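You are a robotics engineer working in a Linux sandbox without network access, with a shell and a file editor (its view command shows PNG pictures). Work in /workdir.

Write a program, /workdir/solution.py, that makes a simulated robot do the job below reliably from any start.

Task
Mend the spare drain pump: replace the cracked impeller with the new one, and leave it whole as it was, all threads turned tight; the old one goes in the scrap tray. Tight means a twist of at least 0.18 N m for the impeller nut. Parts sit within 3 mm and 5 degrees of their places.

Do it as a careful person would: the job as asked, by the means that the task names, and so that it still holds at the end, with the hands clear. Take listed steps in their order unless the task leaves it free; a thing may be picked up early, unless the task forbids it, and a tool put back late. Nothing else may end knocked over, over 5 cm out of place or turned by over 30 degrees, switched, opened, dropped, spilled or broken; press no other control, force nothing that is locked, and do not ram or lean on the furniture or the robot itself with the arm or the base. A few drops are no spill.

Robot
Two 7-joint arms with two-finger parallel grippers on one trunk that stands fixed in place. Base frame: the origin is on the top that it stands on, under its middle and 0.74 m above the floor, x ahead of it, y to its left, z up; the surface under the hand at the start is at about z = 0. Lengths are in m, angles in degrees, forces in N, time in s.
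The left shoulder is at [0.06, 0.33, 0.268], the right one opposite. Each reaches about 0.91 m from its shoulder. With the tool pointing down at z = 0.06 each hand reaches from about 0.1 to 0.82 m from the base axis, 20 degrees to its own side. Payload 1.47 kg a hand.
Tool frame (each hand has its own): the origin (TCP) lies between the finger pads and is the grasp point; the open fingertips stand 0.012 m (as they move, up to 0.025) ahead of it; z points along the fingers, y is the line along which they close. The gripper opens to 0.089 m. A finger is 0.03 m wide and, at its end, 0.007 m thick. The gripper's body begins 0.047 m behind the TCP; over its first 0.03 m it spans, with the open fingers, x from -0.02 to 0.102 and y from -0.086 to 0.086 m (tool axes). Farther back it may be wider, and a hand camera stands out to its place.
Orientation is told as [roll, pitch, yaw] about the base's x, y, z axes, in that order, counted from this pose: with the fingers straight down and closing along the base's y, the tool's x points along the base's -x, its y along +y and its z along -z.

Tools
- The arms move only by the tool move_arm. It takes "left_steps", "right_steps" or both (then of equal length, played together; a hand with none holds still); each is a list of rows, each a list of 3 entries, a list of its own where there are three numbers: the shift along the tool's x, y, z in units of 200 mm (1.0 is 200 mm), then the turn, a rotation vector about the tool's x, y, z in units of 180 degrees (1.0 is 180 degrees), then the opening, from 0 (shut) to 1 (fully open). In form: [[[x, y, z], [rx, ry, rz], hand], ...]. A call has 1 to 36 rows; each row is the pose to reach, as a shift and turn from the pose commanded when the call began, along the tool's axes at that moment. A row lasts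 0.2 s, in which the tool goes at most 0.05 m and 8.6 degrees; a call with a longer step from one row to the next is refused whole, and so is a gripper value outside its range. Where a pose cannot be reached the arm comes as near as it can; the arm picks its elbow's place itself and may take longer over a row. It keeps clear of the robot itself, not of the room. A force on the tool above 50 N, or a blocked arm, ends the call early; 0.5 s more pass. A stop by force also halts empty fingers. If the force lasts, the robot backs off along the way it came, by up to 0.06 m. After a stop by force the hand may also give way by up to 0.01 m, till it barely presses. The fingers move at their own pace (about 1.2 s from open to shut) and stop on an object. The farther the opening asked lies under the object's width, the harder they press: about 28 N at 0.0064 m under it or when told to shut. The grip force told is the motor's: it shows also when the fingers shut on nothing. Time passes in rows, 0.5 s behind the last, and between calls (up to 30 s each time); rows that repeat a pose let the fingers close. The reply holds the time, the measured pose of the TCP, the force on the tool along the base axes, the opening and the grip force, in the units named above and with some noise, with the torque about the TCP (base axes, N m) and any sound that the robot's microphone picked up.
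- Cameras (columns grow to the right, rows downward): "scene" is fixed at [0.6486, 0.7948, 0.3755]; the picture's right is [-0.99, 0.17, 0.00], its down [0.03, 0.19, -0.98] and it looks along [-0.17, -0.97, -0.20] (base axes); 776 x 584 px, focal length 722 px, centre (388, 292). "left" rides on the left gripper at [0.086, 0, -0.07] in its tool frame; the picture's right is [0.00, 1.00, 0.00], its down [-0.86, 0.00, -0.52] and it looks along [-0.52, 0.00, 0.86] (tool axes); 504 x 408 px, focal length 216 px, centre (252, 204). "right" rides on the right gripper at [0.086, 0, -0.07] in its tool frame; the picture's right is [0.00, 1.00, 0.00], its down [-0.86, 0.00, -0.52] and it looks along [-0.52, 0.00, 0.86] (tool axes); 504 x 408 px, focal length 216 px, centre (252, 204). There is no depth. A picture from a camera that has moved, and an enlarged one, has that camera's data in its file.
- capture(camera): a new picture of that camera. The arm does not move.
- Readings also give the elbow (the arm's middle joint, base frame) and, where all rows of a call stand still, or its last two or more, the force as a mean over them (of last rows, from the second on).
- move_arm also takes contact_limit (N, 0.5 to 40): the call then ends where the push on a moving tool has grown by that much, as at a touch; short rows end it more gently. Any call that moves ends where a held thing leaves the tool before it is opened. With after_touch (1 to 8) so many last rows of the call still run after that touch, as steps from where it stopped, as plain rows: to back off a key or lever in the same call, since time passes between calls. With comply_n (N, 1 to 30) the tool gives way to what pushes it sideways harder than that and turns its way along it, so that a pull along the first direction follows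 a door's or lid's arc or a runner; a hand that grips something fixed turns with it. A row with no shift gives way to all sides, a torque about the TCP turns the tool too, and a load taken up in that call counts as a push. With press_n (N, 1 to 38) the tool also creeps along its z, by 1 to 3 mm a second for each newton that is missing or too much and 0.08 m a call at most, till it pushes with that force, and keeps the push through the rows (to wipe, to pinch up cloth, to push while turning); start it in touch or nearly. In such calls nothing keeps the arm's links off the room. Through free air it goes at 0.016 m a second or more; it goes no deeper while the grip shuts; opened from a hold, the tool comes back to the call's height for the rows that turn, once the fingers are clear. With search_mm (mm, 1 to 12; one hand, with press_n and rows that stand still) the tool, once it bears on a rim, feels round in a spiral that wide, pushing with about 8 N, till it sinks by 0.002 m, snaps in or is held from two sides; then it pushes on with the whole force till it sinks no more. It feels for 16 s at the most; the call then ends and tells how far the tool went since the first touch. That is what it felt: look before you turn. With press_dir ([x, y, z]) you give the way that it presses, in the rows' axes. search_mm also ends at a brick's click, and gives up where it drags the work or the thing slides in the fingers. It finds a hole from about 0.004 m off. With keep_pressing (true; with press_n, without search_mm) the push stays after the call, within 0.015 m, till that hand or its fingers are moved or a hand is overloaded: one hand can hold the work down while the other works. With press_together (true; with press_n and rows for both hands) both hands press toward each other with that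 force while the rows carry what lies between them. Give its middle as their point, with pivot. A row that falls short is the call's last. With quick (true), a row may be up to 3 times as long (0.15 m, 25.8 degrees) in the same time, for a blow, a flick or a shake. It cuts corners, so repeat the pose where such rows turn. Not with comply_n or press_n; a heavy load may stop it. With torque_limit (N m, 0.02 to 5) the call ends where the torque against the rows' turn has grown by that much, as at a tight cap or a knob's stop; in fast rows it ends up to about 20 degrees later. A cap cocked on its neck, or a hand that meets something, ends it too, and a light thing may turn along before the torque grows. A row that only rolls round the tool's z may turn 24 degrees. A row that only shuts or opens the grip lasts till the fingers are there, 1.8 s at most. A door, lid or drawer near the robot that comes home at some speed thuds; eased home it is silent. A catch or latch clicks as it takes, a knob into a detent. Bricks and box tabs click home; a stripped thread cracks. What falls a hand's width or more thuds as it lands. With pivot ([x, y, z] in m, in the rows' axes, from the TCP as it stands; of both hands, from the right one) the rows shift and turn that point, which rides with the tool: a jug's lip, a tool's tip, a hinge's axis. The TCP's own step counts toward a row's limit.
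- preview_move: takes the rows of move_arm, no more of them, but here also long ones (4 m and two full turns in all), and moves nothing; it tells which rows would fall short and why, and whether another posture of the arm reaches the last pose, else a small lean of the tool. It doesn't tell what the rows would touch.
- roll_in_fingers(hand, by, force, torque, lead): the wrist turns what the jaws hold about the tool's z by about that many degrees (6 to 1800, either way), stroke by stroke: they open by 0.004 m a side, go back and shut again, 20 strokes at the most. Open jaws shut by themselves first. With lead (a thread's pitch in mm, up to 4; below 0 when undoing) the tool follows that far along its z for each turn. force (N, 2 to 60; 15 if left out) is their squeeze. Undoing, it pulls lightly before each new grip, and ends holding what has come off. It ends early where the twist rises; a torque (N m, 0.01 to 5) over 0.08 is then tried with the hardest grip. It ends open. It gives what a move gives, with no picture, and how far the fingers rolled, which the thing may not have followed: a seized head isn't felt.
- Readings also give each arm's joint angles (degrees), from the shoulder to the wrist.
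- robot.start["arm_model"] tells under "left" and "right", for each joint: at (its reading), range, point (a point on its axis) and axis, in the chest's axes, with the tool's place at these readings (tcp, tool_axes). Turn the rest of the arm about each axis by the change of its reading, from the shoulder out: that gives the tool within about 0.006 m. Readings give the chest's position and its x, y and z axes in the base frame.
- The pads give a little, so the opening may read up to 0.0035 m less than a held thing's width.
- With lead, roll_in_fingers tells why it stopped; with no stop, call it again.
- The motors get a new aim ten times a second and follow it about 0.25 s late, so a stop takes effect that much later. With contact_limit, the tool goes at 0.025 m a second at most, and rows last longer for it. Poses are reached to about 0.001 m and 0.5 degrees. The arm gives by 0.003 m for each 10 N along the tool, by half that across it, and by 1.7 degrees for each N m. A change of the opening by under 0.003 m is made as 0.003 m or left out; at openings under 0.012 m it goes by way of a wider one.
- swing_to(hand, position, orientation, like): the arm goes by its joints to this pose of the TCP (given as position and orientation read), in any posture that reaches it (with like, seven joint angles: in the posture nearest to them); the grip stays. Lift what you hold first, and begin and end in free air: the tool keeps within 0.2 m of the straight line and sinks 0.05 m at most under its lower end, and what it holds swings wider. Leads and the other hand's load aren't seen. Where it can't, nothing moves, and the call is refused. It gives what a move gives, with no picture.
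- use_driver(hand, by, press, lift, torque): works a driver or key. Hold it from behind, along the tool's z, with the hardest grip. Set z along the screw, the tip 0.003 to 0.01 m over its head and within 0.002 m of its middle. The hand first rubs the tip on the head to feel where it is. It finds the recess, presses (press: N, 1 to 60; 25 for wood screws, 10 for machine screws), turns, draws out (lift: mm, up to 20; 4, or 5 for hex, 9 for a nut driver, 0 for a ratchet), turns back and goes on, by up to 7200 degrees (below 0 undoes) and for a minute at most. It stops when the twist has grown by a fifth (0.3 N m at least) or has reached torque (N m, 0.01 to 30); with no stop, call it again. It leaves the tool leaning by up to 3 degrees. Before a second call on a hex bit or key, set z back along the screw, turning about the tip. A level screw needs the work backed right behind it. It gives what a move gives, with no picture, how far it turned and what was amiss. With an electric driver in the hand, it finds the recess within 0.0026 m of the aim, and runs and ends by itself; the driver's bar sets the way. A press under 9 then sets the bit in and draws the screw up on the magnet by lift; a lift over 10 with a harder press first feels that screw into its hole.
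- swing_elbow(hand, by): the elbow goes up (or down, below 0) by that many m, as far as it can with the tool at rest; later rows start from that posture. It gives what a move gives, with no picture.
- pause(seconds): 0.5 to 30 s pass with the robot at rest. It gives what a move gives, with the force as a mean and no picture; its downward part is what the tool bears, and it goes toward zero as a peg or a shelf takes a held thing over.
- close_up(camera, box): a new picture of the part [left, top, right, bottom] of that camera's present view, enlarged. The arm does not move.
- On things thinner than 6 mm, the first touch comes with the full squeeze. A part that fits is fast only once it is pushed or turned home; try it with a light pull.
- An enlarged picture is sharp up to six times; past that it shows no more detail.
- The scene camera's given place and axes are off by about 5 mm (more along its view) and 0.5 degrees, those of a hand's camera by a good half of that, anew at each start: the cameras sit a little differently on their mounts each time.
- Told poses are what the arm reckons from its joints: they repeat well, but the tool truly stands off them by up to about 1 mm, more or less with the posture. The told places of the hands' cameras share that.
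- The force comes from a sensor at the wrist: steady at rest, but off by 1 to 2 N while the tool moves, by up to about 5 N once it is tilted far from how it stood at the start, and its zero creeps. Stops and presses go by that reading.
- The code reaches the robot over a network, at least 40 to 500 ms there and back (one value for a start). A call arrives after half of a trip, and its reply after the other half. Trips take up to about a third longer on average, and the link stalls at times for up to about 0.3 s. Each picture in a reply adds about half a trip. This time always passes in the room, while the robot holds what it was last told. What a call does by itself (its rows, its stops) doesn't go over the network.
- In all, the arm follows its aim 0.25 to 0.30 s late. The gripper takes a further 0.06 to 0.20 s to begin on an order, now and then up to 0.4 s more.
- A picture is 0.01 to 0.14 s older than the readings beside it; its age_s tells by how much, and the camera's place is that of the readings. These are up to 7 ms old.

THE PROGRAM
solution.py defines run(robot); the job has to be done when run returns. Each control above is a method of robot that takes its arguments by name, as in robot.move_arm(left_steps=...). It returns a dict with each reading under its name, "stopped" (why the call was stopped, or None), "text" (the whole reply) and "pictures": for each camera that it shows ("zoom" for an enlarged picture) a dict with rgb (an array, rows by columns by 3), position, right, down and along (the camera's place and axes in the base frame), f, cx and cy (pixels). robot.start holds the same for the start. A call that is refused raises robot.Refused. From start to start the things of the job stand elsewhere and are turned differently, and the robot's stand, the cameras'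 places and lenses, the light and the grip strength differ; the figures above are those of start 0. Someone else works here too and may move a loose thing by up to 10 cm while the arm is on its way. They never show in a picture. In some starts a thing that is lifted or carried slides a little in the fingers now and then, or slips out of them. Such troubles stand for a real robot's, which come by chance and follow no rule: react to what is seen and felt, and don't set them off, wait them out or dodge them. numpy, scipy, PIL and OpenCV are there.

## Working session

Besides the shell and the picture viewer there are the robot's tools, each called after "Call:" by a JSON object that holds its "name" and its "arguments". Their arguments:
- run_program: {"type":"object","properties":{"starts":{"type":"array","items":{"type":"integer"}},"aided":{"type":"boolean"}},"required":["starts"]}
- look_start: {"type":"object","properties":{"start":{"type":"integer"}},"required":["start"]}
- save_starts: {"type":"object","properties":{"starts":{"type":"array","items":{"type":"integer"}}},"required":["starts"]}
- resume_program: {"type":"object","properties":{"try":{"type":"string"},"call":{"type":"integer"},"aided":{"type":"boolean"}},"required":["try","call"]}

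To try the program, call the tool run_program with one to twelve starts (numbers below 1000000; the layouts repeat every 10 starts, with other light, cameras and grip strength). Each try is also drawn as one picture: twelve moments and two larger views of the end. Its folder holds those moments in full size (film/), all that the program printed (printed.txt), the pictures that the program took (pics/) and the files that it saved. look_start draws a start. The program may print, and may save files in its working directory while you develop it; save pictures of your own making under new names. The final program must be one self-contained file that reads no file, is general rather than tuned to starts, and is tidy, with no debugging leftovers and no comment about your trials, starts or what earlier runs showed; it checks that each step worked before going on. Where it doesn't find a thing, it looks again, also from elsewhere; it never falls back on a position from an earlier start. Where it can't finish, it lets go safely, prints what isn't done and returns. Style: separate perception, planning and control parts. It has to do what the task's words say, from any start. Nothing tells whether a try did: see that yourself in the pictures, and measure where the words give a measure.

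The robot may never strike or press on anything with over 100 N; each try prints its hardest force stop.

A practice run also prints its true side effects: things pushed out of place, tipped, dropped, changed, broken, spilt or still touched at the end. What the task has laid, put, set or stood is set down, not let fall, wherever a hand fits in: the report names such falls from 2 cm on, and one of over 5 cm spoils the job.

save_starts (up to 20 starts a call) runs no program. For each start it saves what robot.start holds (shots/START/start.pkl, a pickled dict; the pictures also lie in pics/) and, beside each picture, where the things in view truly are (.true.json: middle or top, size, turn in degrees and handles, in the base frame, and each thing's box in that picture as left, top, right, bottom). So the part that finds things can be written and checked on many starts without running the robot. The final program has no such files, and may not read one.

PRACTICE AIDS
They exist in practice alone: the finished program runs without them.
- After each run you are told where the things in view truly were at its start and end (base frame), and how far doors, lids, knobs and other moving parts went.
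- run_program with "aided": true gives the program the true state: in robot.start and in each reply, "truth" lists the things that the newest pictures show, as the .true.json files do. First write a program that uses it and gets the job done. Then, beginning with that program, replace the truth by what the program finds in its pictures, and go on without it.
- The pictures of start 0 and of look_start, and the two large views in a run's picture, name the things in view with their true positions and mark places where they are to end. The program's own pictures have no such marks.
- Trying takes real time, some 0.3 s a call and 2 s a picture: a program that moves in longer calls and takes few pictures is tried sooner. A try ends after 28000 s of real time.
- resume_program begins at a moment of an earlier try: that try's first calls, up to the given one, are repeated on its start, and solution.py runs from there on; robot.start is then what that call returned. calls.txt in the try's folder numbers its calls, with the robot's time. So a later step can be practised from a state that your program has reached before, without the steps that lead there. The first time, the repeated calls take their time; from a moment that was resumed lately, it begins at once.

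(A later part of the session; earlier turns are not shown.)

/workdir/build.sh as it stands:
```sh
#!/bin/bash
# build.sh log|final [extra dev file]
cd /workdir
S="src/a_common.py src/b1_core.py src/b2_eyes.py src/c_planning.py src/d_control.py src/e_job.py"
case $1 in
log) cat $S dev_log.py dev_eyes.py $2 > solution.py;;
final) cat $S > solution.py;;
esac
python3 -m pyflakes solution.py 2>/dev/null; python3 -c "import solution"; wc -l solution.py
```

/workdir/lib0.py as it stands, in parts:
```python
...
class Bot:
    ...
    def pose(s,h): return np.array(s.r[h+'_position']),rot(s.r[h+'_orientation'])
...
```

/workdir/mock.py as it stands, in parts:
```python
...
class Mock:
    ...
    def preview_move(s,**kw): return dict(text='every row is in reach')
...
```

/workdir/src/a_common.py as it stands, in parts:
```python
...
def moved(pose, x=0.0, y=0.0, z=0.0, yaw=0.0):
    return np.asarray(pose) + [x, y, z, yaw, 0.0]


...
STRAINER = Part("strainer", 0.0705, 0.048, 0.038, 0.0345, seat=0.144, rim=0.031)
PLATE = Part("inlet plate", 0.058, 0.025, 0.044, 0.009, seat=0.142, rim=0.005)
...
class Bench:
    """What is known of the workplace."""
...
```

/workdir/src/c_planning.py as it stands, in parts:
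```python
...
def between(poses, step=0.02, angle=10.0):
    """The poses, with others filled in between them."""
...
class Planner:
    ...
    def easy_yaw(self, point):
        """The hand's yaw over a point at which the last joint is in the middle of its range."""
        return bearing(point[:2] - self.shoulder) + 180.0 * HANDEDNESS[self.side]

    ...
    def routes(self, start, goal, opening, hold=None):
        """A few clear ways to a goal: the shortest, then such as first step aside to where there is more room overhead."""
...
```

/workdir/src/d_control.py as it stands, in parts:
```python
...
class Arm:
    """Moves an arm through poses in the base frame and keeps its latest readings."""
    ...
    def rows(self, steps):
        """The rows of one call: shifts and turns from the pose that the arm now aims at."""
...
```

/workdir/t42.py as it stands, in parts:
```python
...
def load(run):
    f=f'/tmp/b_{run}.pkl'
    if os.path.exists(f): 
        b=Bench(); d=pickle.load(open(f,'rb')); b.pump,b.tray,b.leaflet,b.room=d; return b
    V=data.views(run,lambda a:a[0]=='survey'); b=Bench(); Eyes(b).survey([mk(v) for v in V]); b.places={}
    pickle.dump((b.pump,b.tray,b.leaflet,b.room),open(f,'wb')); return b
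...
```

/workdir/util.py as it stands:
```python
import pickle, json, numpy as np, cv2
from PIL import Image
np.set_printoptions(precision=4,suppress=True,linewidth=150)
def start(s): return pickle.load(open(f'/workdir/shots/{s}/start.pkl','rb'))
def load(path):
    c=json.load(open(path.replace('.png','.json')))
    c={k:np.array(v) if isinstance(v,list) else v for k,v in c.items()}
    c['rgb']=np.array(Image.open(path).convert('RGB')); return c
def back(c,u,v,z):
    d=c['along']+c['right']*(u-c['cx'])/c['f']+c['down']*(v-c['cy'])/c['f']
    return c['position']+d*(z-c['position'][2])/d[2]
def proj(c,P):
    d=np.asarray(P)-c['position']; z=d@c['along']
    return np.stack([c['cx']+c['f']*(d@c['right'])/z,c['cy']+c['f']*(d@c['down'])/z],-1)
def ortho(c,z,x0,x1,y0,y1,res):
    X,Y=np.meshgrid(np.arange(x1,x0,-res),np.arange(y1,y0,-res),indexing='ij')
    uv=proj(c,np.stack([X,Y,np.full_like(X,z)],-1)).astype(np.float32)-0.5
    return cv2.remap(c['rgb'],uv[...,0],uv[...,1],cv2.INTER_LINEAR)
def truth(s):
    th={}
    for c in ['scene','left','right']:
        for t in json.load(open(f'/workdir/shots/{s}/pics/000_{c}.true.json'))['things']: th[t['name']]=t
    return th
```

View /workdir/runs/051_start77777/film.png

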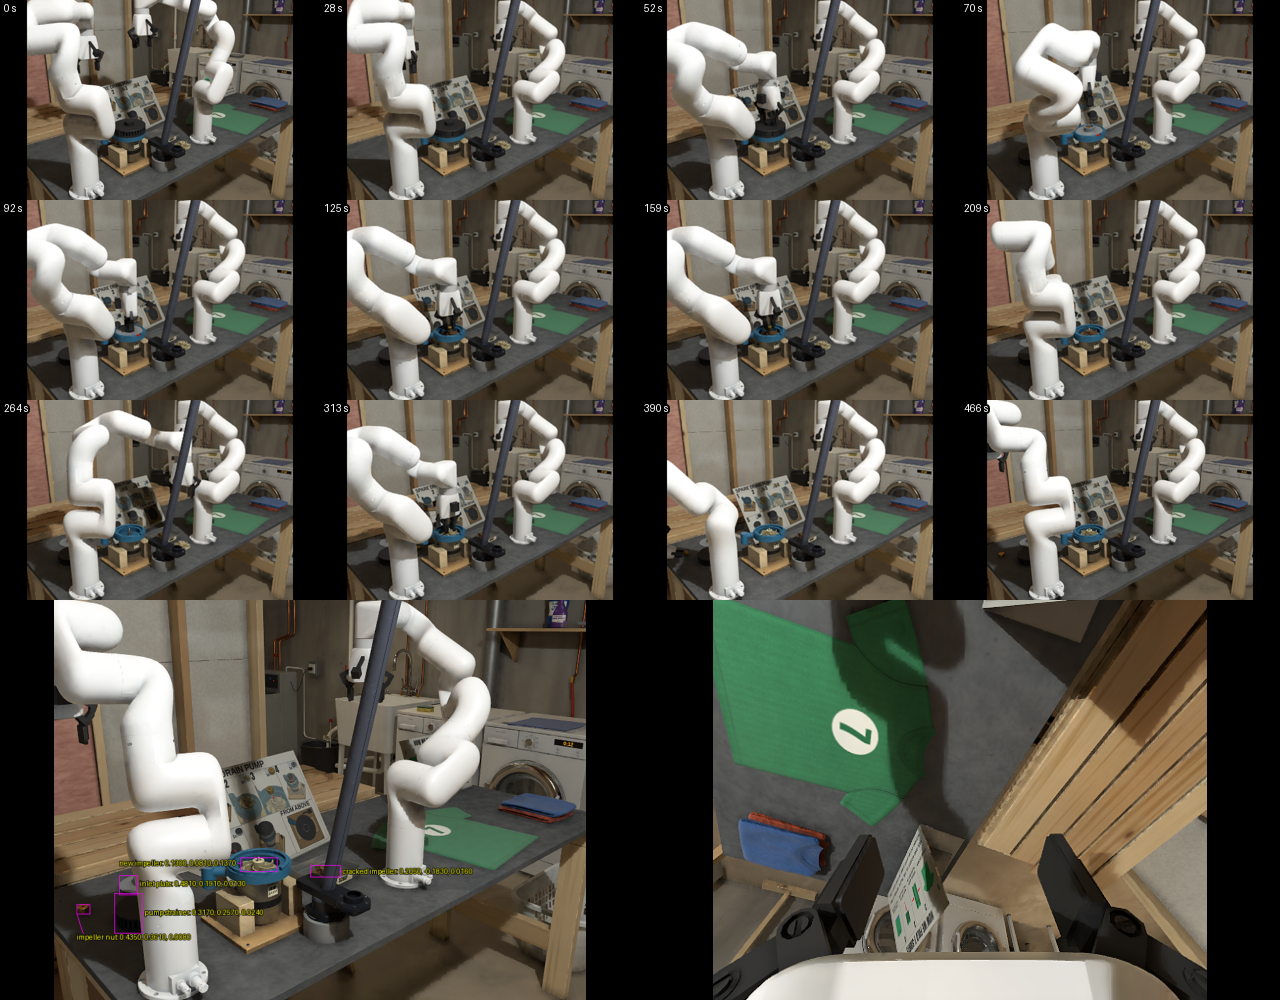

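```bash
cd /workdir; sed -n 150,330p runs/051_start77777/calls.txt | tr '\n' ';'; echo; ls runs/051_start77777/pics | grep png | tail -50 | tr '\n' ' '; echo; cat dev_log.py; cat dev_eyes.py; cat ed.py; cat mock.py | head -80
```

```text
150 273.6 s move_arm;151 277.7 s move_arm;152 277.9 s close_up;153 280.8 s move_arm;154 282.9 s move_arm;155 284.4 s move_arm;156 285.9 s move_arm;157 286.8 s move_arm;158 286.9 s close_up;159 287.2 s preview_move;160 290.9 s move_arm;161 291.0 s close_up;162 292.1 s move_arm;163 296.2 s move_arm;164 296.4 s close_up;165 298.8 s move_arm;166 300.2 s move_arm;167 300.4 s close_up;168 307.5 s move_arm;169 308.4 s move_arm;170 309.6 s move_arm;171 311.1 s move_arm;172 312.6 s move_arm;173 313.5 s move_arm;174 314.4 s move_arm;175 316.1 s move_arm;176 316.3 s close_up;177 317.1 s preview_move;178 322.6 s move_arm;179 323.9 s swing_elbow;180 324.0 s close_up;181 326.1 s move_arm;182 328.0 s move_arm;183 329.4 s move_arm;184 330.9 s move_arm;185 331.8 s move_arm;186 331.9 s close_up;187 332.2 s preview_move;188 334.8 s move_arm;189 337.0 s move_arm;190 337.2 s capture;191 337.4 s close_up;192 341.0 s preview_move;193 345.2 s move_arm;194 345.4 s close_up;195 351.2 s move_arm;196 353.1 s move_arm;197 354.6 s move_arm;198 356.2 s move_arm;199 357.1 s move_arm;200 362.3 s preview_move;201 368.1 s move_arm;202 369.1 s swing_elbow;203 370.2 s move_arm;204 371.7 s move_arm;205 373.2 s move_arm;206 374.2 s move_arm;207 374.3 s preview_move;208 375.8 s move_arm;209 376.8 s swing_elbow;210 377.9 s move_arm;211 379.4 s move_arm;212 381.1 s move_arm;213 382.0 s move_arm;214 382.1 s preview_move;215 382.2 s preview_move;216 382.4 s preview_move;217 382.6 s preview_move;218 382.7 s preview_move;219 382.9 s preview_move;220 383.0 s preview_move;221 384.5 s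 move_arm;222 385.5 s swing_elbow;223 386.6 s move_arm;224 388.1 s move_arm;225 390.0 s move_arm;226 390.8 s preview_move;227 394.8 s move_arm;228 394.9 s close_up;229 397.1 s preview_move;230 398.4 s move_arm;231 398.5 s close_up;232 401.8 s move_arm;233 403.7 s move_arm;234 405.2 s move_arm;235 406.7 s move_arm;236 407.5 s move_arm;237 411.3 s preview_move;238 414.2 s move_arm;239 415.3 s move_arm;240 417.3 s move_arm;241 418.9 s move_arm;242 419.6 s preview_move;243 419.7 s preview_move;244 419.9 s preview_move;245 420.1 s preview_move;246 420.2 s preview_move;247 420.3 s preview_move;248 420.5 s preview_move;249 423.2 s move_arm;250 423.3 s close_up;251 426.8 s preview_move;252 431.7 s move_arm;253 433.4 s swing_elbow;254 433.6 s close_up;255 438.6 s move_arm;256 440.5 s move_arm;257 442.0 s move_arm;258 443.5 s move_arm;259 444.4 s move_arm;260 444.6 s close_up;261 444.8 s preview_move;262 445.0 s preview_move;263 445.1 s preview_move;264 445.3 s preview_move;265 445.5 s preview_move;266 445.6 s preview_move;267 445.8 s preview_move;268 445.9 s preview_move;269 446.0 s preview_move;270 446.3 s preview_move;271 446.6 s preview_move;272 446.7 s preview_move;273 446.9 s preview_move;274 447.0 s preview_move;275 447.2 s preview_move;276 447.4 s preview_move;277 447.6 s preview_move;278 447.8 s preview_move;279 447.9 s preview_move;280 448.1 s preview_move;281 448.2 s preview_move;282 448.4 s preview_move;283 448.6 s preview_move;284 448.7 s preview_move;285 448.9 s preview_move;286 449.1 s preview_move;287 449.3 s preview_move;288 449.6 s preview_move;289 449.9 s preview_move;290 450.0 s preview_move;291 450.1 s preview_move;292 450.4 s preview_move;293 450.5 s preview_move;294 450.8 s preview_move;295 450.9 s preview_move;296 451.1 s preview_move;297 451.2 s preview_move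;298 451.4 s preview_move;299 451.5 s preview_move;300 451.7 s preview_move;301 451.9 s preview_move;302 452.0 s preview_move;303 452.2 s preview_move;304 452.3 s preview_move;305 452.5 s preview_move;306 452.7 s preview_move;307 452.9 s preview_move;308 453.0 s preview_move;309 453.1 s preview_move;310 453.3 s preview_move;311 453.4 s preview_move;312 453.6 s preview_move;313 453.8 s preview_move;314 454.0 s preview_move;315 455.8 s preview_move;316 457.1 s move_arm;317 457.2 s close_up;318 458.2 s move_arm;319 460.2 s move_arm;320 462.1 s move_arm;321 466.0 s move_arm;
006_left.png 008_left.png 009_right.png 012_right.png 014_right.png 017_right.png 022_zoom.png 026_zoom.png 030_zoom.png 035_zoom.png 040_zoom.png 047_zoom.png 051_zoom.png 060_zoom.png 063_zoom.png 068_zoom.png 073_zoom.png 077_zoom.png 084_zoom.png 088_zoom.png 096_zoom.png 132_zoom.png 136_zoom.png 143_zoom.png 150_zoom.png 153_left.png 157_zoom.png 161_left.png 162_zoom.png 167_zoom.png 173_zoom.png 178_left.png 179_zoom.png 184_zoom.png 190_zoom.png 193_zoom.png 197_zoom.png 200_zoom.png 210_zoom.png 214_zoom.png 221_zoom.png 225_left.png 226_zoom.png 229_zoom.png 266_zoom.png 269_zoom.png 289_zoom.png 294_zoom.png 300_zoom.png 358_zoom.png 


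# ---------------------------------------------------------------- development only
import pickle as _pickle, time as _time, sys as _sys
np.set_printoptions(precision=4, suppress=True, linewidth=200)


class Logged:
    def __init__(s, robot):
        s._r = robot; s.start = robot.start; s.Refused = robot.Refused; s.n = 0; s.truth = robot.start.get('truth'); s.time = 0

    def __getattr__(s, name):
        f = getattr(s._r, name)
        def call(**kw):
            fr = _sys._getframe(1); who = []
            while fr and len(who) < 3:
                if fr.f_code.co_name not in ('go', 'attempt', 'run', '_run', '<listcomp>', 'picture', 'look', 'look_at', 'wrapped', '<module>'): who.append(fr.f_code.co_name)
                fr = fr.f_back
            who = '<'.join(who[:3])
            try:
                r = f(**kw)
            except s.Refused as e:
                print('   REFUSED', name, who, str(e)[:200]); raise
            s.n += 1
            if r.get('pictures'):
                s.truth = r.get('truth')
                for p in r['pictures'].values(): p['truth'] = r.get('truth'); p['n'] = s.n
                return r
            if name == 'preview_move':
                if 'every row' not in r['text']: print(f'{s.n:3d} preview', r['text'][:230].replace('\n', ' '))
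                return r
            hands = [kw['hand']] if 'hand' in kw else [h for h in ('left', 'right') if h + '_steps' in kw]
            extra = [l[:150] for l in r['text'].split('\n') if not l.startswith(('left_', 'right_', 'chest', 'time_s', 'stopped in', 'stops so', 'truth')) and 'joints allow' not in l]
            opts = {k: v for k, v in kw.items() if not k.endswith('_steps') and k not in ('hand', 'position', 'orientation', 'like', 'by')}
            for h in hands:
                print(f"{s.n:3d} {r.get('time_s')} {h[0]} {who}", len(kw.get(h + '_steps', [])), *[f'{k[:7]}={v}' for k, v in opts.items()],
                      'p', *r[h + '_position'], 'o', *r[h + '_orientation'], 'F', *r[h + '_wrist_force'], 'Tz', r[h + '_ft_torque'][2], 'w', r[h + '_opening'], 'g', r[h + '_finger_force'],
                      'q', *[round(a) for a in r[h + '_joint angles']], 'ez', round(r[h + '_elbow'][2], 2), '|', (r['stopped'] or '')[:110], *extra)
            s.time = r.get('time_s')
            return r
        return call


_VIEWS = []
_plain_run = run
_plain_attempt = Job.attempt


def _attempt(self, step):
    print(f'=== {step.__name__} call {self.robot.n} t {self.robot.time}')
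    return _plain_attempt(self, step)


Job.attempt = _attempt


def run(robot):
    import io, contextlib, traceback
    buf = io.StringIO(); logged = Logged(robot)
    try:
        with contextlib.redirect_stdout(buf):
            try:
                _plain_run(logged)
            except Exception:
                traceback.print_exc(file=buf); print('Trouble: CRASH', traceback.format_exc()[-300:])
    finally:
        _pickle.dump(_VIEWS, open('views.pkl', 'wb'))
        open('log.txt', 'w').write(buf.getvalue())
        step = last = n = ''
        for line in buf.getvalue().split('\n'):
            if line.startswith('==='): step = line.split()[1]
            if line[:4].strip().isdigit(): n = line.split()[0]
            if line.startswith(('Trouble', 'Not done', 'The pump', '!!')) and line != last: print(step, n, line[:330]); last = line

NAMES = {STRAINER: 'pump strainer', PLATE: 'inlet plate', NUT: 'impeller nut', OLD_IMPELLER: 'cracked impeller', NEW_IMPELLER: 'new impeller'}
_Eyes, _best_of, _SUP = Eyes, best_of, [0]


def best_of(votes, least):
    _SUP[0] = round(max([v[0] for v in votes] + [0]), 2)
    return _best_of(votes, least)


def _thing(part, view):
    return next((t for t in view.rec.get('truth') or [] if t['name'] == NAMES[part.upright]), None)


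def _true(part, view):
    t = _thing(part, view)
    return t and (t['centre'], t['tilt'])


def _cmp(part, view, p):
    t = _thing(part, view)
    if t is None or p is None: return f'true {_true(part, view)}'
    c = np.array(t['centre']) - np.append(0.0045 * heading(t['yaw'] - 90.0) * (part is PLATE), 0)
    return f"err {np.round((p[:3] + stance(p)[:, 2] * part.height / 2 - c) * 1000, 1)} {wrap(p[3] - t['yaw'] + 90, part.period):.1f} tilt {t['tilt']}"


class Eyes(_Eyes):
    def view(s, picture, side, frame, opening):
        v = super().view(picture, side, frame, opening)
        v.rec = {k: x for k, x in picture.items() if k != 'rgb'}
        v.rec.update(side=side, frame=frame, opening=opening, asked=[], mount=s.mounts[side].copy()); _VIEWS.append(v.rec)
        return v

    def survey(s, views):
        for v in views: v.rec['asked'].append(('survey',))
        ok = super().survey(views); b = s.bench
        print('      bench', ok, b.pump, b.tray, b.leaflet, b.places.get(NEW_IMPELLER))
        return ok

    def find_tray(s, view):
        view.rec['asked'].append(('tray',)); super().find_tray(view); print('      tray', s.bench.tray, _SUP)

    def sight_pump(s, part, views):
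        for v in views: v.rec['asked'].append(('sight', part.name))
        super().sight_pump(part, views)
        print('      sight', s.bench.pump, s.mounts[views[0].side], _cmp(part, views[0], s.bench.places[part]))

    def suspects(s, part, view):
        view.rec['asked'].append(('locate', part.name, None)); view.rec['bench'] = _pickle.dumps({k: v for k, v in vars(s.bench).items() if k not in ('room', 'places')})
        r = super().suspects(part, view); print('      suspects', part.name, *r[:3], 'true', _true(part, view)); return r

    def measure(s, ways, view, guess):
        view.rec['asked'].append(('measure', ways[0].name, guess.copy(), len(ways))); view.rec['bench'] = _pickle.dumps({k: v for k, v in vars(s.bench).items() if k not in ('room', 'places')})
        r = sup, (way, p) = super().measure(ways, view, guess); view.rec['result'] = (sup, way.name, p.copy())
        print('      measure', way.name, p, round(sup, 2), _cmp(way, view, p)); return r

    def in_hand(s, hold, view):
        view.rec['asked'].append(('in_hand', hold.part.name, hold.offset, hold.yaw, hold.lean))
        h = super().in_hand(hold, view)
        p = h and np.append(view.frame[0] + view.frame[1] @ h.offset, h.yaw + bearing(view.frame[1][:, 1]) - 90)
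        print('      hold', *([h.offset, round(h.yaw, 1), round(h.lean, 1), 'change', h.offset - hold.offset, round(h.yaw - hold.yaw, 1)] if h else [None]), _SUP, _cmp(hold.part, view, p))
        return h
def edit(path, *pairs):
    s=open(path).read()
    for p in pairs:
        if len(p)==2:
            assert p[0] in s, p[0][:70]
            s=s.replace(p[0],p[1],1)
        else:
            i=s.index(p[0]); j=s.index(p[1],i) if p[1] else len(s); s=s[:i]+p[2]+s[j:]
    open(path,'w').write(s)
import sys, numpy as np, time, os
from scipy.spatial.transform import Rotation as R
import util, solution as S
class Refused(Exception): pass
class Mock:
    Refused=Refused
    def __init__(s,n):
        st=util.start(n); th=util.truth(n); s.th=th; s.t=0
        s.p={h:np.array(st[h+'_position']) for h in('left','right')}
        s.R={h:R.from_euler('xyz',st[h+'_orientation'],degrees=True).as_matrix()@S.FINGERS_DOWN for h in s.p}
        s.w={h:0.0887 for h in s.p}; s.held=None; s.F=np.zeros(3); s.Tz=0; s.turns=6.3
        c=th['pump strainer']['centre']; y=th['pump strainer']['yaw']-90; s.c=np.array(c[:2])
        s.parts={p:np.array([c[0],c[1],p.seat,y]) for p in (S.STRAINER,S.PLATE,S.NUT,S.OLD_IMPELLER)}
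        t=th['new impeller']; s.parts[S.NEW_IMPELLER]=np.array([*t['centre'][:2],0,t['yaw']-90])
        s.start=s.reply(); s.start['truth']=s.truth()
    def truth(s):
        out=[s.th[k] for k in ('scrap tray inside','drain pump leaflet')]
        for p,v in s.parts.items():
            c=v[:3]+[0,0,p.height/2]
            if p is S.PLATE: c[:2]+=0.0045*S.heading(v[3])
            out.append(dict(name=S.NAMES[p],centre=[round(float(a),3) for a in c],yaw=round(S.wrap(v[3]+90)),tilt=0,foot_top_z=[]))
        return out
    def reply(s,stopped=None):
        r=dict(time_s=round(s.t,1),stopped=stopped,text='heard: snap' if getattr(s,'snap',0) else '',pictures={})
        for h in s.p:
            r[h+'_position']=[round(float(a),4) for a in s.p[h]]; r[h+'_orientation']=[round(float(a),1) for a in R.from_matrix(s.R[h]@S.FINGERS_DOWN).as_euler('xyz',degrees=True)]
            r[h+'_wrist_force']=list(s.F); r[h+'_ft_torque']=[0,0,s.Tz]; r[h+'_opening']=s.w[h]; r[h+'_joint angles']=[0,0,0,0,0,0,-140]; r[h+'_elbow']=[0,0,0]
        return r
    def move_arm(s,**kw):
        s.snap=kw.get('press_n',0)>25
        s.F=np.zeros(3); s.Tz=0; s.t+=0.8
        for h in s.p:
            rows=kw.get(h+'_steps')
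            if not rows: continue
            assert len(rows)<=36
            p0,R0=s.p[h].copy(),s.R[h].copy()
            last=p0.copy()
            for sh,rv,g in rows:
                p=p0+R0@np.array(sh)*0.2; Rn=R0@R.from_rotvec(np.array(rv)*np.pi).as_matrix()
                d=R.from_matrix(s.R[h].T@Rn).as_rotvec(degrees=True); dp=np.linalg.norm(p-last); last=p.copy()
                roll=dp<1e-4 and np.hypot(*d[:2])<0.2
                if dp>0.05 or np.linalg.norm(d)>(24 if roll else 8.6): raise Refused(f'step {dp} {d}')
                s.t+=0.2
                stop=None
                if s.held:
                    part,off,dy=s.held; pl=p+Rn@off; inp=np.linalg.norm(pl[:2]-s.c)<0.003
                    floor=part.seat if inp else 0
                    if part is S.NUT and inp and pl[2]<0.16:
                        if s.turns>0 or d[2]>1: s.turns+=d[2]/360
                        floor=part.seat+0.001*min(6.3,6.3-s.turns)
                        if s.turns>0.1 and pl[2]>floor+0.001: s.F[2]=-5
                        if s.turns>6.3 and d[2]>0: s.Tz=0.3; stop='torque' if 'torque_limit' in kw else None
                    if pl[2]<floor or 'press_n' in kw:
                        p=p+[0,0,floor-pl[2]]; pl[2]=floor
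                        if 'contact_limit' in kw: stop="touch row's line"
                    s.parts[part]=np.array([*pl,S.bearing(Rn[:,1])-90+dy])
                s.p[h],s.R[h]=p,Rn
                w=g*0.0887
                if s.held and w>s.held[0].width: s.held=None
                if not s.held and w<0.01:
                    for part,v in s.parts.items():
                        if not s.held and np.linalg.norm(p+Rn[:,2]*0.024-v[:3]-[0,0,part.boss])<0.0085: s.held=(part,Rn.T@(v[:3]-p),v[3]-S.bearing(Rn[:,1])+90)
                s.w[h]=s.held[0].width if s.held else w
                if stop: return s.reply(stop)
        return s.reply()
    def preview_move(s,**kw): return dict(text='every row is in reach')
    def swing_to(s,hand,position,orientation,like):
        s.p[hand]=np.array(position); s.R[hand]=R.from_euler('xyz',orientation,degrees=True).as_matrix()@S.FINGERS_DOWN; return s.reply()
    def swing_elbow(s,**kw): return s.reply()
    def capture(s,camera): r=dict(text='',stopped=None); r['pictures']={camera:{}}; r['truth']=s.truth(); return r
    def close_up(s,camera,box): r=dict(text='',stopped=None); r['pictures']={'zoom':{}}; r['truth']=s.truth(); return r
os.chdir('/tmp')
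for n in map(int,sys.argv[1:]):
    t=time.time(); m=Mock(n); S.run(m); print('robot time',m.t,'cpu',time.time()-t)
```

```bash
cd /workdir; S="src/a_common.py src/b1_core.py src/b2_eyes.py src/c_planning.py src/d_control.py src/e_job.py"; cat $S > solution.py; cat >> solution.py <<'EOF'


def run(robot):
    np.set_printoptions(precision=3, suppress=True, linewidth=200)
    for line in robot.start["text"].splitlines():
        if not line.startswith(("right", "chest")):
            print(line[:220])
    arm = Arm(robot, "left")
    bench = Bench(pump=np.array([0.13, 0.08, 0, -180.0]), tray=np.array([0.205, -0.183, 0, -87 - 90.0]), leaflet=np.array([0.438, -0.146, 0, -170.0]))
    bench.places = {PLATE: np.array([0.481, 0.191, 0, 0]), STRAINER: np.array([0.317, 0.257, 0, 0])}
    pl = Planner(bench, "left")
    print("pose", arm.pose, "easy here", pl.easy_yaw(arm.pose), "easy pump", pl.easy_yaw(bench.pump))
    base = arm.pose.copy()
    for k in (0, 360):
        arm.pose = moved(base, yaw=k)
        goal = np.array([0.13, 0.08, 0.22, pl.easy_yaw(bench.pump) + 120, 0])
        for way in islice(pl.routes(arm.pose, goal, arm.width), 2):
            steps = [(p, arm.opening) for p in between([arm.pose, *way], 0.2, 90.0)[1:]]
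            print(k, np.array(way))
            print(robot.preview_move(left_steps=arm.rows(steps))["text"][:700])
EOF
```

```text
(no output)
```

Call:
{"name": "resume_program", "arguments": {"try": "051_start77777", "call": 259}}

```text
start 77777: the program ran to its end; ended at 445 s after 4 calls; force stops 0; side effects: pm nut is still touched; picture: runs/052_start77777/film.png
truly, at the start (base frame, m): new impeller middle [0.071, -0.195, 0.012], turned -12.0 degrees; inlet plate middle [0.126, 0.08, 0.155], turned -90.0 degrees; pump strainer middle [0.13, 0.08, 0.168], turned -90.0 degrees; scrap tray inside top [0.205, -0.183, 0.004], turned -87.0 degrees; drain pump leaflet middle [0.438, -0.146, 0.133], turned -80.0 degrees
truly, at the end (base frame, m): new impeller middle [0.13, 0.081, 0.137], turned -90.0 degrees; inlet plate middle [0.481, 0.191, 0.013], turned 6.0 degrees; impeller nut middle [0.428, 0.358, 0.048], turned -75.0 degrees; pump strainer middle [0.317, 0.257, 0.024], turned -32.0 degrees; cracked impeller middle [0.205, -0.183, 0.016], turned -60.0 degrees; scrap tray inside top [0.205, -0.183, 0.004], turned -87.0 degrees; wall stud middle [0.678, 0.322, 0.007], turned 90.0 degrees; wall stud middle [0.678, 0.29, -0.031], turned 90.0 degrees; wall stud middle [0.776, 0.317, 0.007], turned 90.0 degrees
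time_s: 444.4
left_position: [0.427, 0.3582, 0.0684]
left_orientation: [0.0, 0.1, -175.4]
left_wrist_force: [0.7, 0.6, -0.2]
left_ft_torque: [-0.07, 0.1, 0.0]
left_opening: 0.0255
left_finger_force: 27.8
left_joint angles: [26.7, 26.5, -40.1, 117.7, -155.5, -44.0, 156.2]
left_elbow: [0.2241, 0.285, 0.512]
left joints allow a turn about the tool's z of: [350.0, -60.0]
pose [   0.427    0.358    0.068 -175.4      0.   ] easy here 184.39392991080646 easy pump 105.64224645720873
0 [[   0.427    0.358    0.22  -175.4      0.   ]
 [   0.32     0.175    0.22    25.121    0.   ]
 [   0.13     0.08     0.22   225.642    0.   ]
 [   0.13     0.08     0.22   225.642    0.   ]]
left hand would fall short: row 2, 3, 4, 5, 7 (row 2: joint 6, 7 at its end (1 is at the shoulder); short by 0.015 m and 14.0 degrees; another posture of the arm reaches the last pose)
0 [[   0.427    0.358    0.22  -175.4      0.   ]
 [   0.32     0.175    0.22  -175.4      0.   ]
 [   0.13     0.08     0.22   225.642    0.   ]
 [   0.13     0.08     0.22   225.642    0.   ]]
left hand would fall short: row 4, 5, 6, 8 (row 4: joint 6, 7 at its end (1 is at the shoulder); short by 0.028 m and 52.0 degrees; another posture of the arm reaches the last pose)
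360 [[  0.427   0.358   0.22  184.6     0.   ]
 [  0.32    0.175   0.22  205.121   0.   ]
 [  0.13    0.08    0.22  225.642   0.   ]
 [  0.13    0.08    0.22  225.642   0.   ]]
left hand would fall short: row 4, 5, 6 (row 4: joint 6, 7 at its end (1 is at the shoulder); short by 0.06 m and 5.0 degrees; another posture of the arm reaches the last pose)
360 [[  0.427   0.358   0.22  184.6     0.   ]
 [  0.32    0.175   0.22  184.6     0.   ]
 [  0.13    0.08    0.22  225.642   0.   ]
 [  0.13    0.08    0.22  225.642   0.   ]]
left hand would fall short: row 4, 5, 6 (row 4: the arm would meet the robot's body; short by 0.016 m and 3.0 degrees; another posture of the arm reaches the last pose)
```

```bash
cd /workdir; cp keep/solution_final.py solution.py; python3 - <<'EOF'
import glob, os, json
from PIL import Image, ImageDraw
fs=sorted(glob.glob("runs/051_start77777/pics/*.png"))[-12:]
W,H=300,243
im=Image.new("RGB",(W*4,H*3)); d=ImageDraw.Draw(im)
for k,f in enumerate(fs):
    x,y=(k%4)*W,(k//4)*H
    im.paste(Image.open(f).convert("RGB").resize((W,H),Image.LANCZOS),(x,y)); d.text((x+2,y+2),os.path.basename(f),fill=(255,255,0))
    j=json.load(open(f[:-4]+".json")); print(os.path.basename(f), {k:j[k] for k in j if k in ("position","along","right")})
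im.save("/tmp/c77.png")
EOF
```

```text
210_zoom.png {'position': [0.2175, 0.0813, 0.2954], 'right': [-0.0064, -1.0, 0.0026], 'along': [-0.5174, 0.0012, -0.8557]}
214_zoom.png {'position': [0.3041, 0.0499, 0.1582], 'right': [-0.9923, 0.1237, -0.0017], 'along': [0.0657, 0.5153, -0.8544]}
221_zoom.png {'position': [0.3041, 0.0494, 0.1393], 'right': [-0.9925, 0.1225, -0.0003], 'along': [0.0637, 0.5137, -0.8557]}
225_left.png {'position': [0.3101, 0.0472, 0.3294], 'right': [-0.8327, -0.5538, -0.0003], 'along': [-0.2858, 0.4302, -0.8563]}
226_zoom.png {'position': [0.3102, 0.0472, 0.3293], 'right': [-0.8327, -0.5537, -0.0003], 'along': [-0.2861, 0.4306, -0.856]}
229_zoom.png {'position': [0.3318, 0.2567, 0.1388], 'right': [0.4327, -0.9015, -0.0068], 'along': [-0.6191, -0.2916, -0.7292]}
266_zoom.png {'position': [0.4822, 0.2483, 0.1438], 'right': [-0.8436, -0.5369, 0.0016], 'along': [-0.3675, 0.5751, -0.7309]}
269_zoom.png {'position': [0.4769, 0.2489, 0.1437], 'right': [-0.8481, -0.5297, 0.002], 'along': [-0.3626, 0.5779, -0.7312]}
289_zoom.png {'position': [0.3794, 0.2685, 0.1625], 'right': [-0.8851, 0.4653, -0.0024], 'along': [0.2411, 0.4542, -0.8577]}
294_zoom.png {'position': [0.5148, 0.3646, 0.1586], 'right': [0.0803, -0.9967, -0.0052], 'along': [-0.5191, -0.0374, -0.8539]}
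300_zoom.png {'position': [0.513, 0.365, 0.1394], 'right': [0.0811, -0.9967, -0.0005], 'along': [-0.5154, -0.0416, -0.8559]}
358_zoom.png {'position': [0.5213, 0.3659, 0.1574], 'right': [0.073, -0.9973, -0.0002], 'along': [-0.5169, -0.0377, -0.8552]}
```

View /tmp/c77.png

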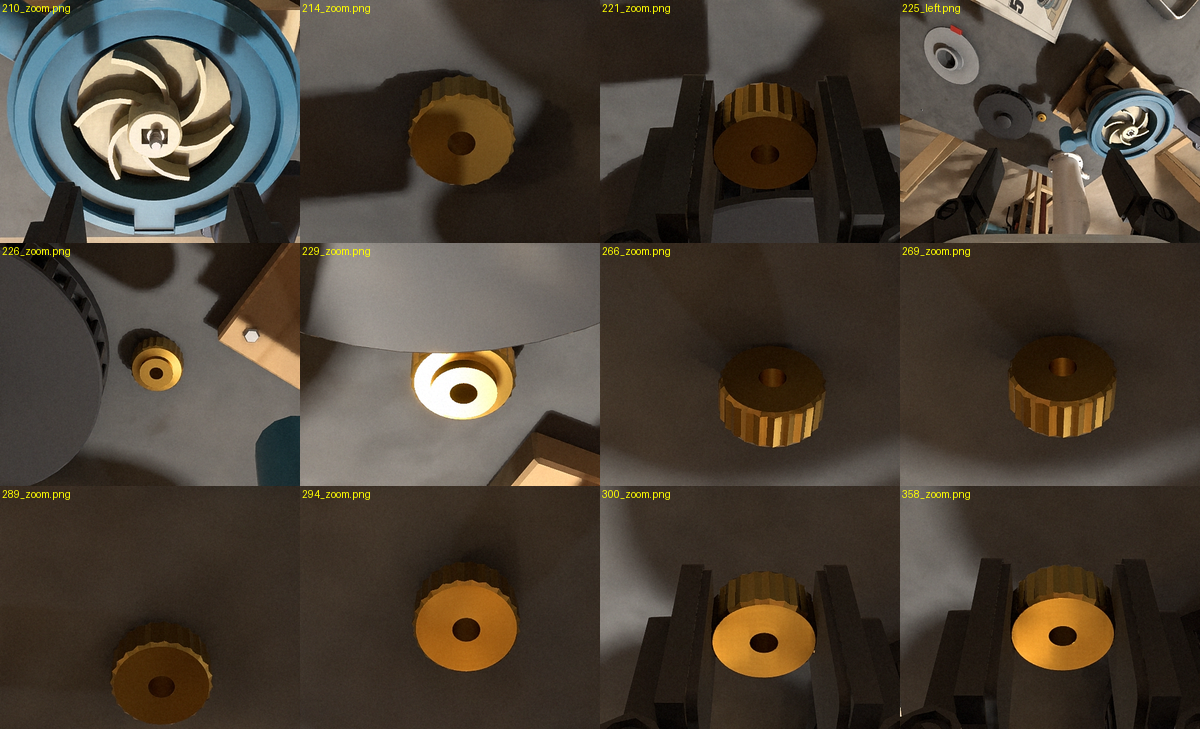

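```bash
cd /workdir; cat dev_drop.py; echo ------; cat dev_torture.py; echo ------; cat tort.sh; echo ------; cat dev_t.py; echo -----; python3 - <<'EOF'
import pickle
st=pickle.load(open('shots/0/start.pkl','rb'))
for s in ('left','right'):
    m=st['arm_model'][s]
    print(s, m.keys() if isinstance(m,dict) else type(m))
    for j in m['joints'] if 'joints' in m else []: print(j)
EOF
ls shots | head -50; sed -n 1,60p kin.py
```

```text
# ---- practice only: let each part go on its way, and photograph where it lands
def _drop(job, part):
    rng = job.rng
    job.take(part)
    hold, arm = job.hold, job.arm
    goal = (job.planner.tray_spots(hold) if part is OLD_IMPELLER else job.seating_poses(part, 0.042) if part is NEW_IMPELLER else job.planner.spots(hold))[0]
    way = next(job.planner.routes(arm.pose, backed(goal, HOVER), arm.width, hold))
    fast = rng.random() < 0.5
    steps = arm.steps(way, step=FAST if fast else 0.02)
    d = np.array([np.linalg.norm(p[:2] - job.bench.pump[:2]) for p, _ in steps])
    want = rng.uniform(0.0, 0.17)
    k = int(np.argmin(np.abs(d - want)))
    steps = [(p, o if i <= k else part.width + 0.03) for i, (p, o) in enumerate(steps) if i <= k + 5 and p[2] >= min(steps[k][0][2], steps[i - 1][0][2] if i <= k else 9) - 0.02 or i <= k]
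    for lot in arm.calls(steps):
        arm.take_in(job.robot.move_arm(**{f"{arm.side}_steps": arm.rows(lot)}), lot, False)
    job.hold = None
    arm.go(FULL_OPENING, moved(arm.pose, z=0.04))
    t = None
    for pose in [None, *job.planner.lookouts(steps[k][0])[:3], *job.planner.lookouts(None)[3::3]]:
        if pose is not None:
            if t is not None and pose[2] > 0.35: break
            try: job.travel([pose], 0.0, FULL_OPENING)
            except Trouble: continue
        v = job.look(); v.rec['asked'].append(('locate', part.name, None))
        v.rec['bench'] = _pickle.dumps({k: v for k, v in vars(job.bench).items() if k not in ('room', 'places')})
        now = next((t for t in v.rec['truth'] if t['name'] == NAMES[part]), None)
        if now:
            t = now; p = np.array([*t['centre'][:2], t['centre'][2] - part.height / 2, 0])
            if np.linalg.norm(p[:3] - v.position) < 0.6: job.look_at(part, p).rec['asked'].append(('far', part.name, p))
    print('!!', part.name[:8], 'fast' if fast else 'slow', f'd {d[k]:.2f} z {steps[k][0][2]:.2f} ->', t and (t['centre'], t['tilt']))
    if t and t['centre'][2] > -0.1:
        job.bench.places[part] = p
        poses = [np.array([*p[:2], t['foot_top_z'][1] + h, job.planner.easy_yaw(p) + o, 0]) for h in (0.07, 0.13, 0.2) for o in (0, 70, -70, 140, -140)]
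        poses = [q for q in poses if job.planner.gaps([q], hand_spheres(FULL_OPENING), job.planner.solids())[0] > 0.012]
        for q in poses[:2]:
            try: job.travel([q], 0.0, FULL_OPENING)
            except Trouble: continue
            job.look_at(part, p).rec['asked'].append(('near', part.name, p))
        if job.bench.in_pump(p):
            if t['tilt'] > 8: raise SystemExit
            job.set_aside() if job.take(part) else job.set_aside()


def _steps(job):
    job.rng = np.random.default_rng(int(job.robot.start['pictures']['scene']['rgb'].sum()))
    def step(part):
        def f():
            if not getattr(job, 'over', 0):
                try: _drop(job, part)
                except SystemExit: job.over = 1
        f.__name__ = part.name.replace(' ', '_'); return ('', f)
    def sight():
        if not getattr(job, 'over', 0): job.sight_plate()
    return [('', job.survey), ('', job.sight_strainer), step(STRAINER), ('', sight), step(PLATE), step(NUT), step(OLD_IMPELLER), step(NEW_IMPELLER)]


Job.steps = _steps
------

# ---- practice only: let parts go on their way, to exercise the recovery
DROPS = _DROPS_
_travel, _go = Job.travel, Arm.go


def _drop_travel(job, poses, above=HOVER, opening=None):
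    if not hasattr(job, 'rng'):
        job.rng = np.random.default_rng(int(job.robot.start['pictures']['scene']['rgb'].sum()))
        job.todo = DROPS(job.rng); job.carries = {}
        print('!! plan', {k.name: v for k, v in job.todo.items()})
    part = job.hold and job.hold.part
    if part in job.todo and len(poses):
        job.carries[part] = job.carries.get(part, 0) + 1
        if job.carries[part] >= job.todo[part][0]:
            want = job.todo.pop(part)[1]
            def go(*stops, **kw):
                arm = job.arm; del arm.go
                steps = arm.steps(stops)
                d = np.array([np.linalg.norm(p[:2] - job.bench.pump[:2]) for p, _ in steps]); k = int(np.argmin(np.abs(d - want)))
                print(f'!! drop {part.name} d {d[k]:.2f} z {steps[k][0][2]:.2f}')
                steps = [(p, o if i <= k else part.width + 0.03) for i, (p, o) in enumerate(steps) if i <= k or i <= k + 5 and p[2] >= steps[k][0][2] - 0.02]
                steps.append((steps[-1][0], part.width + 0.03))
                for lot in arm.calls(steps):
                    arm.take_in(job.robot.move_arm(**{f"{arm.side}_steps": arm.rows(lot)}), lot, False)
                return False
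            job.arm.go = go
    return _travel(job, poses, above, opening)


Job.travel = _drop_travel
------
#!/bin/bash
# tort.sh 'lambda rng: {...}'
cd /workdir; python3 - "$1" <<'PY'
import sys; open('/workdir/dev_t.py','w').write(open('/workdir/dev_torture.py').read().replace('_DROPS_',sys.argv[1]))
PY
./build.sh log dev_t.py
------

_inspect = Job.inspect


def _drop_inspect(job):
    if job.hold.part is OLD_IMPELLER and job.arm.pose[2] < 0.12 and not hasattr(job, 'dropped'):
        job.dropped = True; print('!! drop over the tray from', job.hold.place_at(job.arm.pose)[2].round(3))
        job.arm.go(0.05); job.check_grip()
    return _inspect(job)


Job.inspect = _drop_inspect
Job.steps = lambda job, _steps=Job.steps: _steps(job)[:7]
-----
left dict_keys(['at', 'range', 'point', 'axis', 'slides', 'tcp', 'tool_axes'])
right dict_keys(['at', 'range', 'point', 'axis', 'slides', 'tcp', 'tool_axes'])
0
1
10
11
12
13
14
15
16
17
18
19
2
3
4
5
6
7
8
9
import numpy as np, util
from scipy.spatial.transform import Rotation as Rot
from scipy.optimize import least_squares
d=util.start(3); FD=np.diag([-1.,1,-1])
def fk(h,q):
    m=d['arm_model'][h]; P=np.array(m['point'])+d['chest position'];A=np.array(m['axis']);at=np.array(m['at'])
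    R=np.eye(3);t=np.zeros(3);pts=[]
    for i in range(7):
        pts.append(R@P[i]+t)
        r=Rot.from_rotvec(A[i]/np.linalg.norm(A[i])*np.radians(q[i]-at[i])).as_matrix()
        t=R@(P[i]-r@P[i])+t; R=R@r
    return R@(np.array(m['tcp'])+d['chest position'])+t, R@np.array(m['tool_axes']).T, np.array(pts)
if __name__=='__main__':
  for tgt in [(0.40,-0.58,0.40),(0.35,-0.62,0.40),(0.42,-0.55,0.42),(0.3,-0.68,0.4)]:
    for j1 in (85,100):
        def res(x):
            p,R,_=fk('right',[j1,*x,-100]); return np.r_[p-tgt,R[:2,2]*0.3]
        r=least_squares(res,[-40,-60,105,-30,100])
        q=[j1,*r.x,-100]; p,R,pts=fk('right',q)
        print(tgt,np.round(q),round(r.cost,6),'elbow',pts[3],Rot.from_matrix(R@FD).as_euler('xyz',degrees=True))
```

```bash
cd /workdir; python3 - <<'EOF'
import glob, os, json
from PIL import Image, ImageDraw
fs=sorted(glob.glob("runs/051_start27184/pics/*.png"))
sel=fs[11:19]+fs[-8:]
W,H=320,259
im=Image.new("RGB",(W*4,H*4)); d=ImageDraw.Draw(im)
import numpy as np
for k,f in enumerate(sel):
    x,y=(k%4)*W,(k//4)*H
    a=np.asarray(Image.open(f).convert("RGB").resize((W,H),Image.LANCZOS)).astype(float)
    a=(255*(a/255)**0.55).astype('uint8')
    im.paste(Image.fromarray(a),(x,y)); d.text((x+2,y+2),os.path.basename(f),fill=(255,255,0))
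im.save("/tmp/c27.png")
EOF
```

```text
(no output)
```

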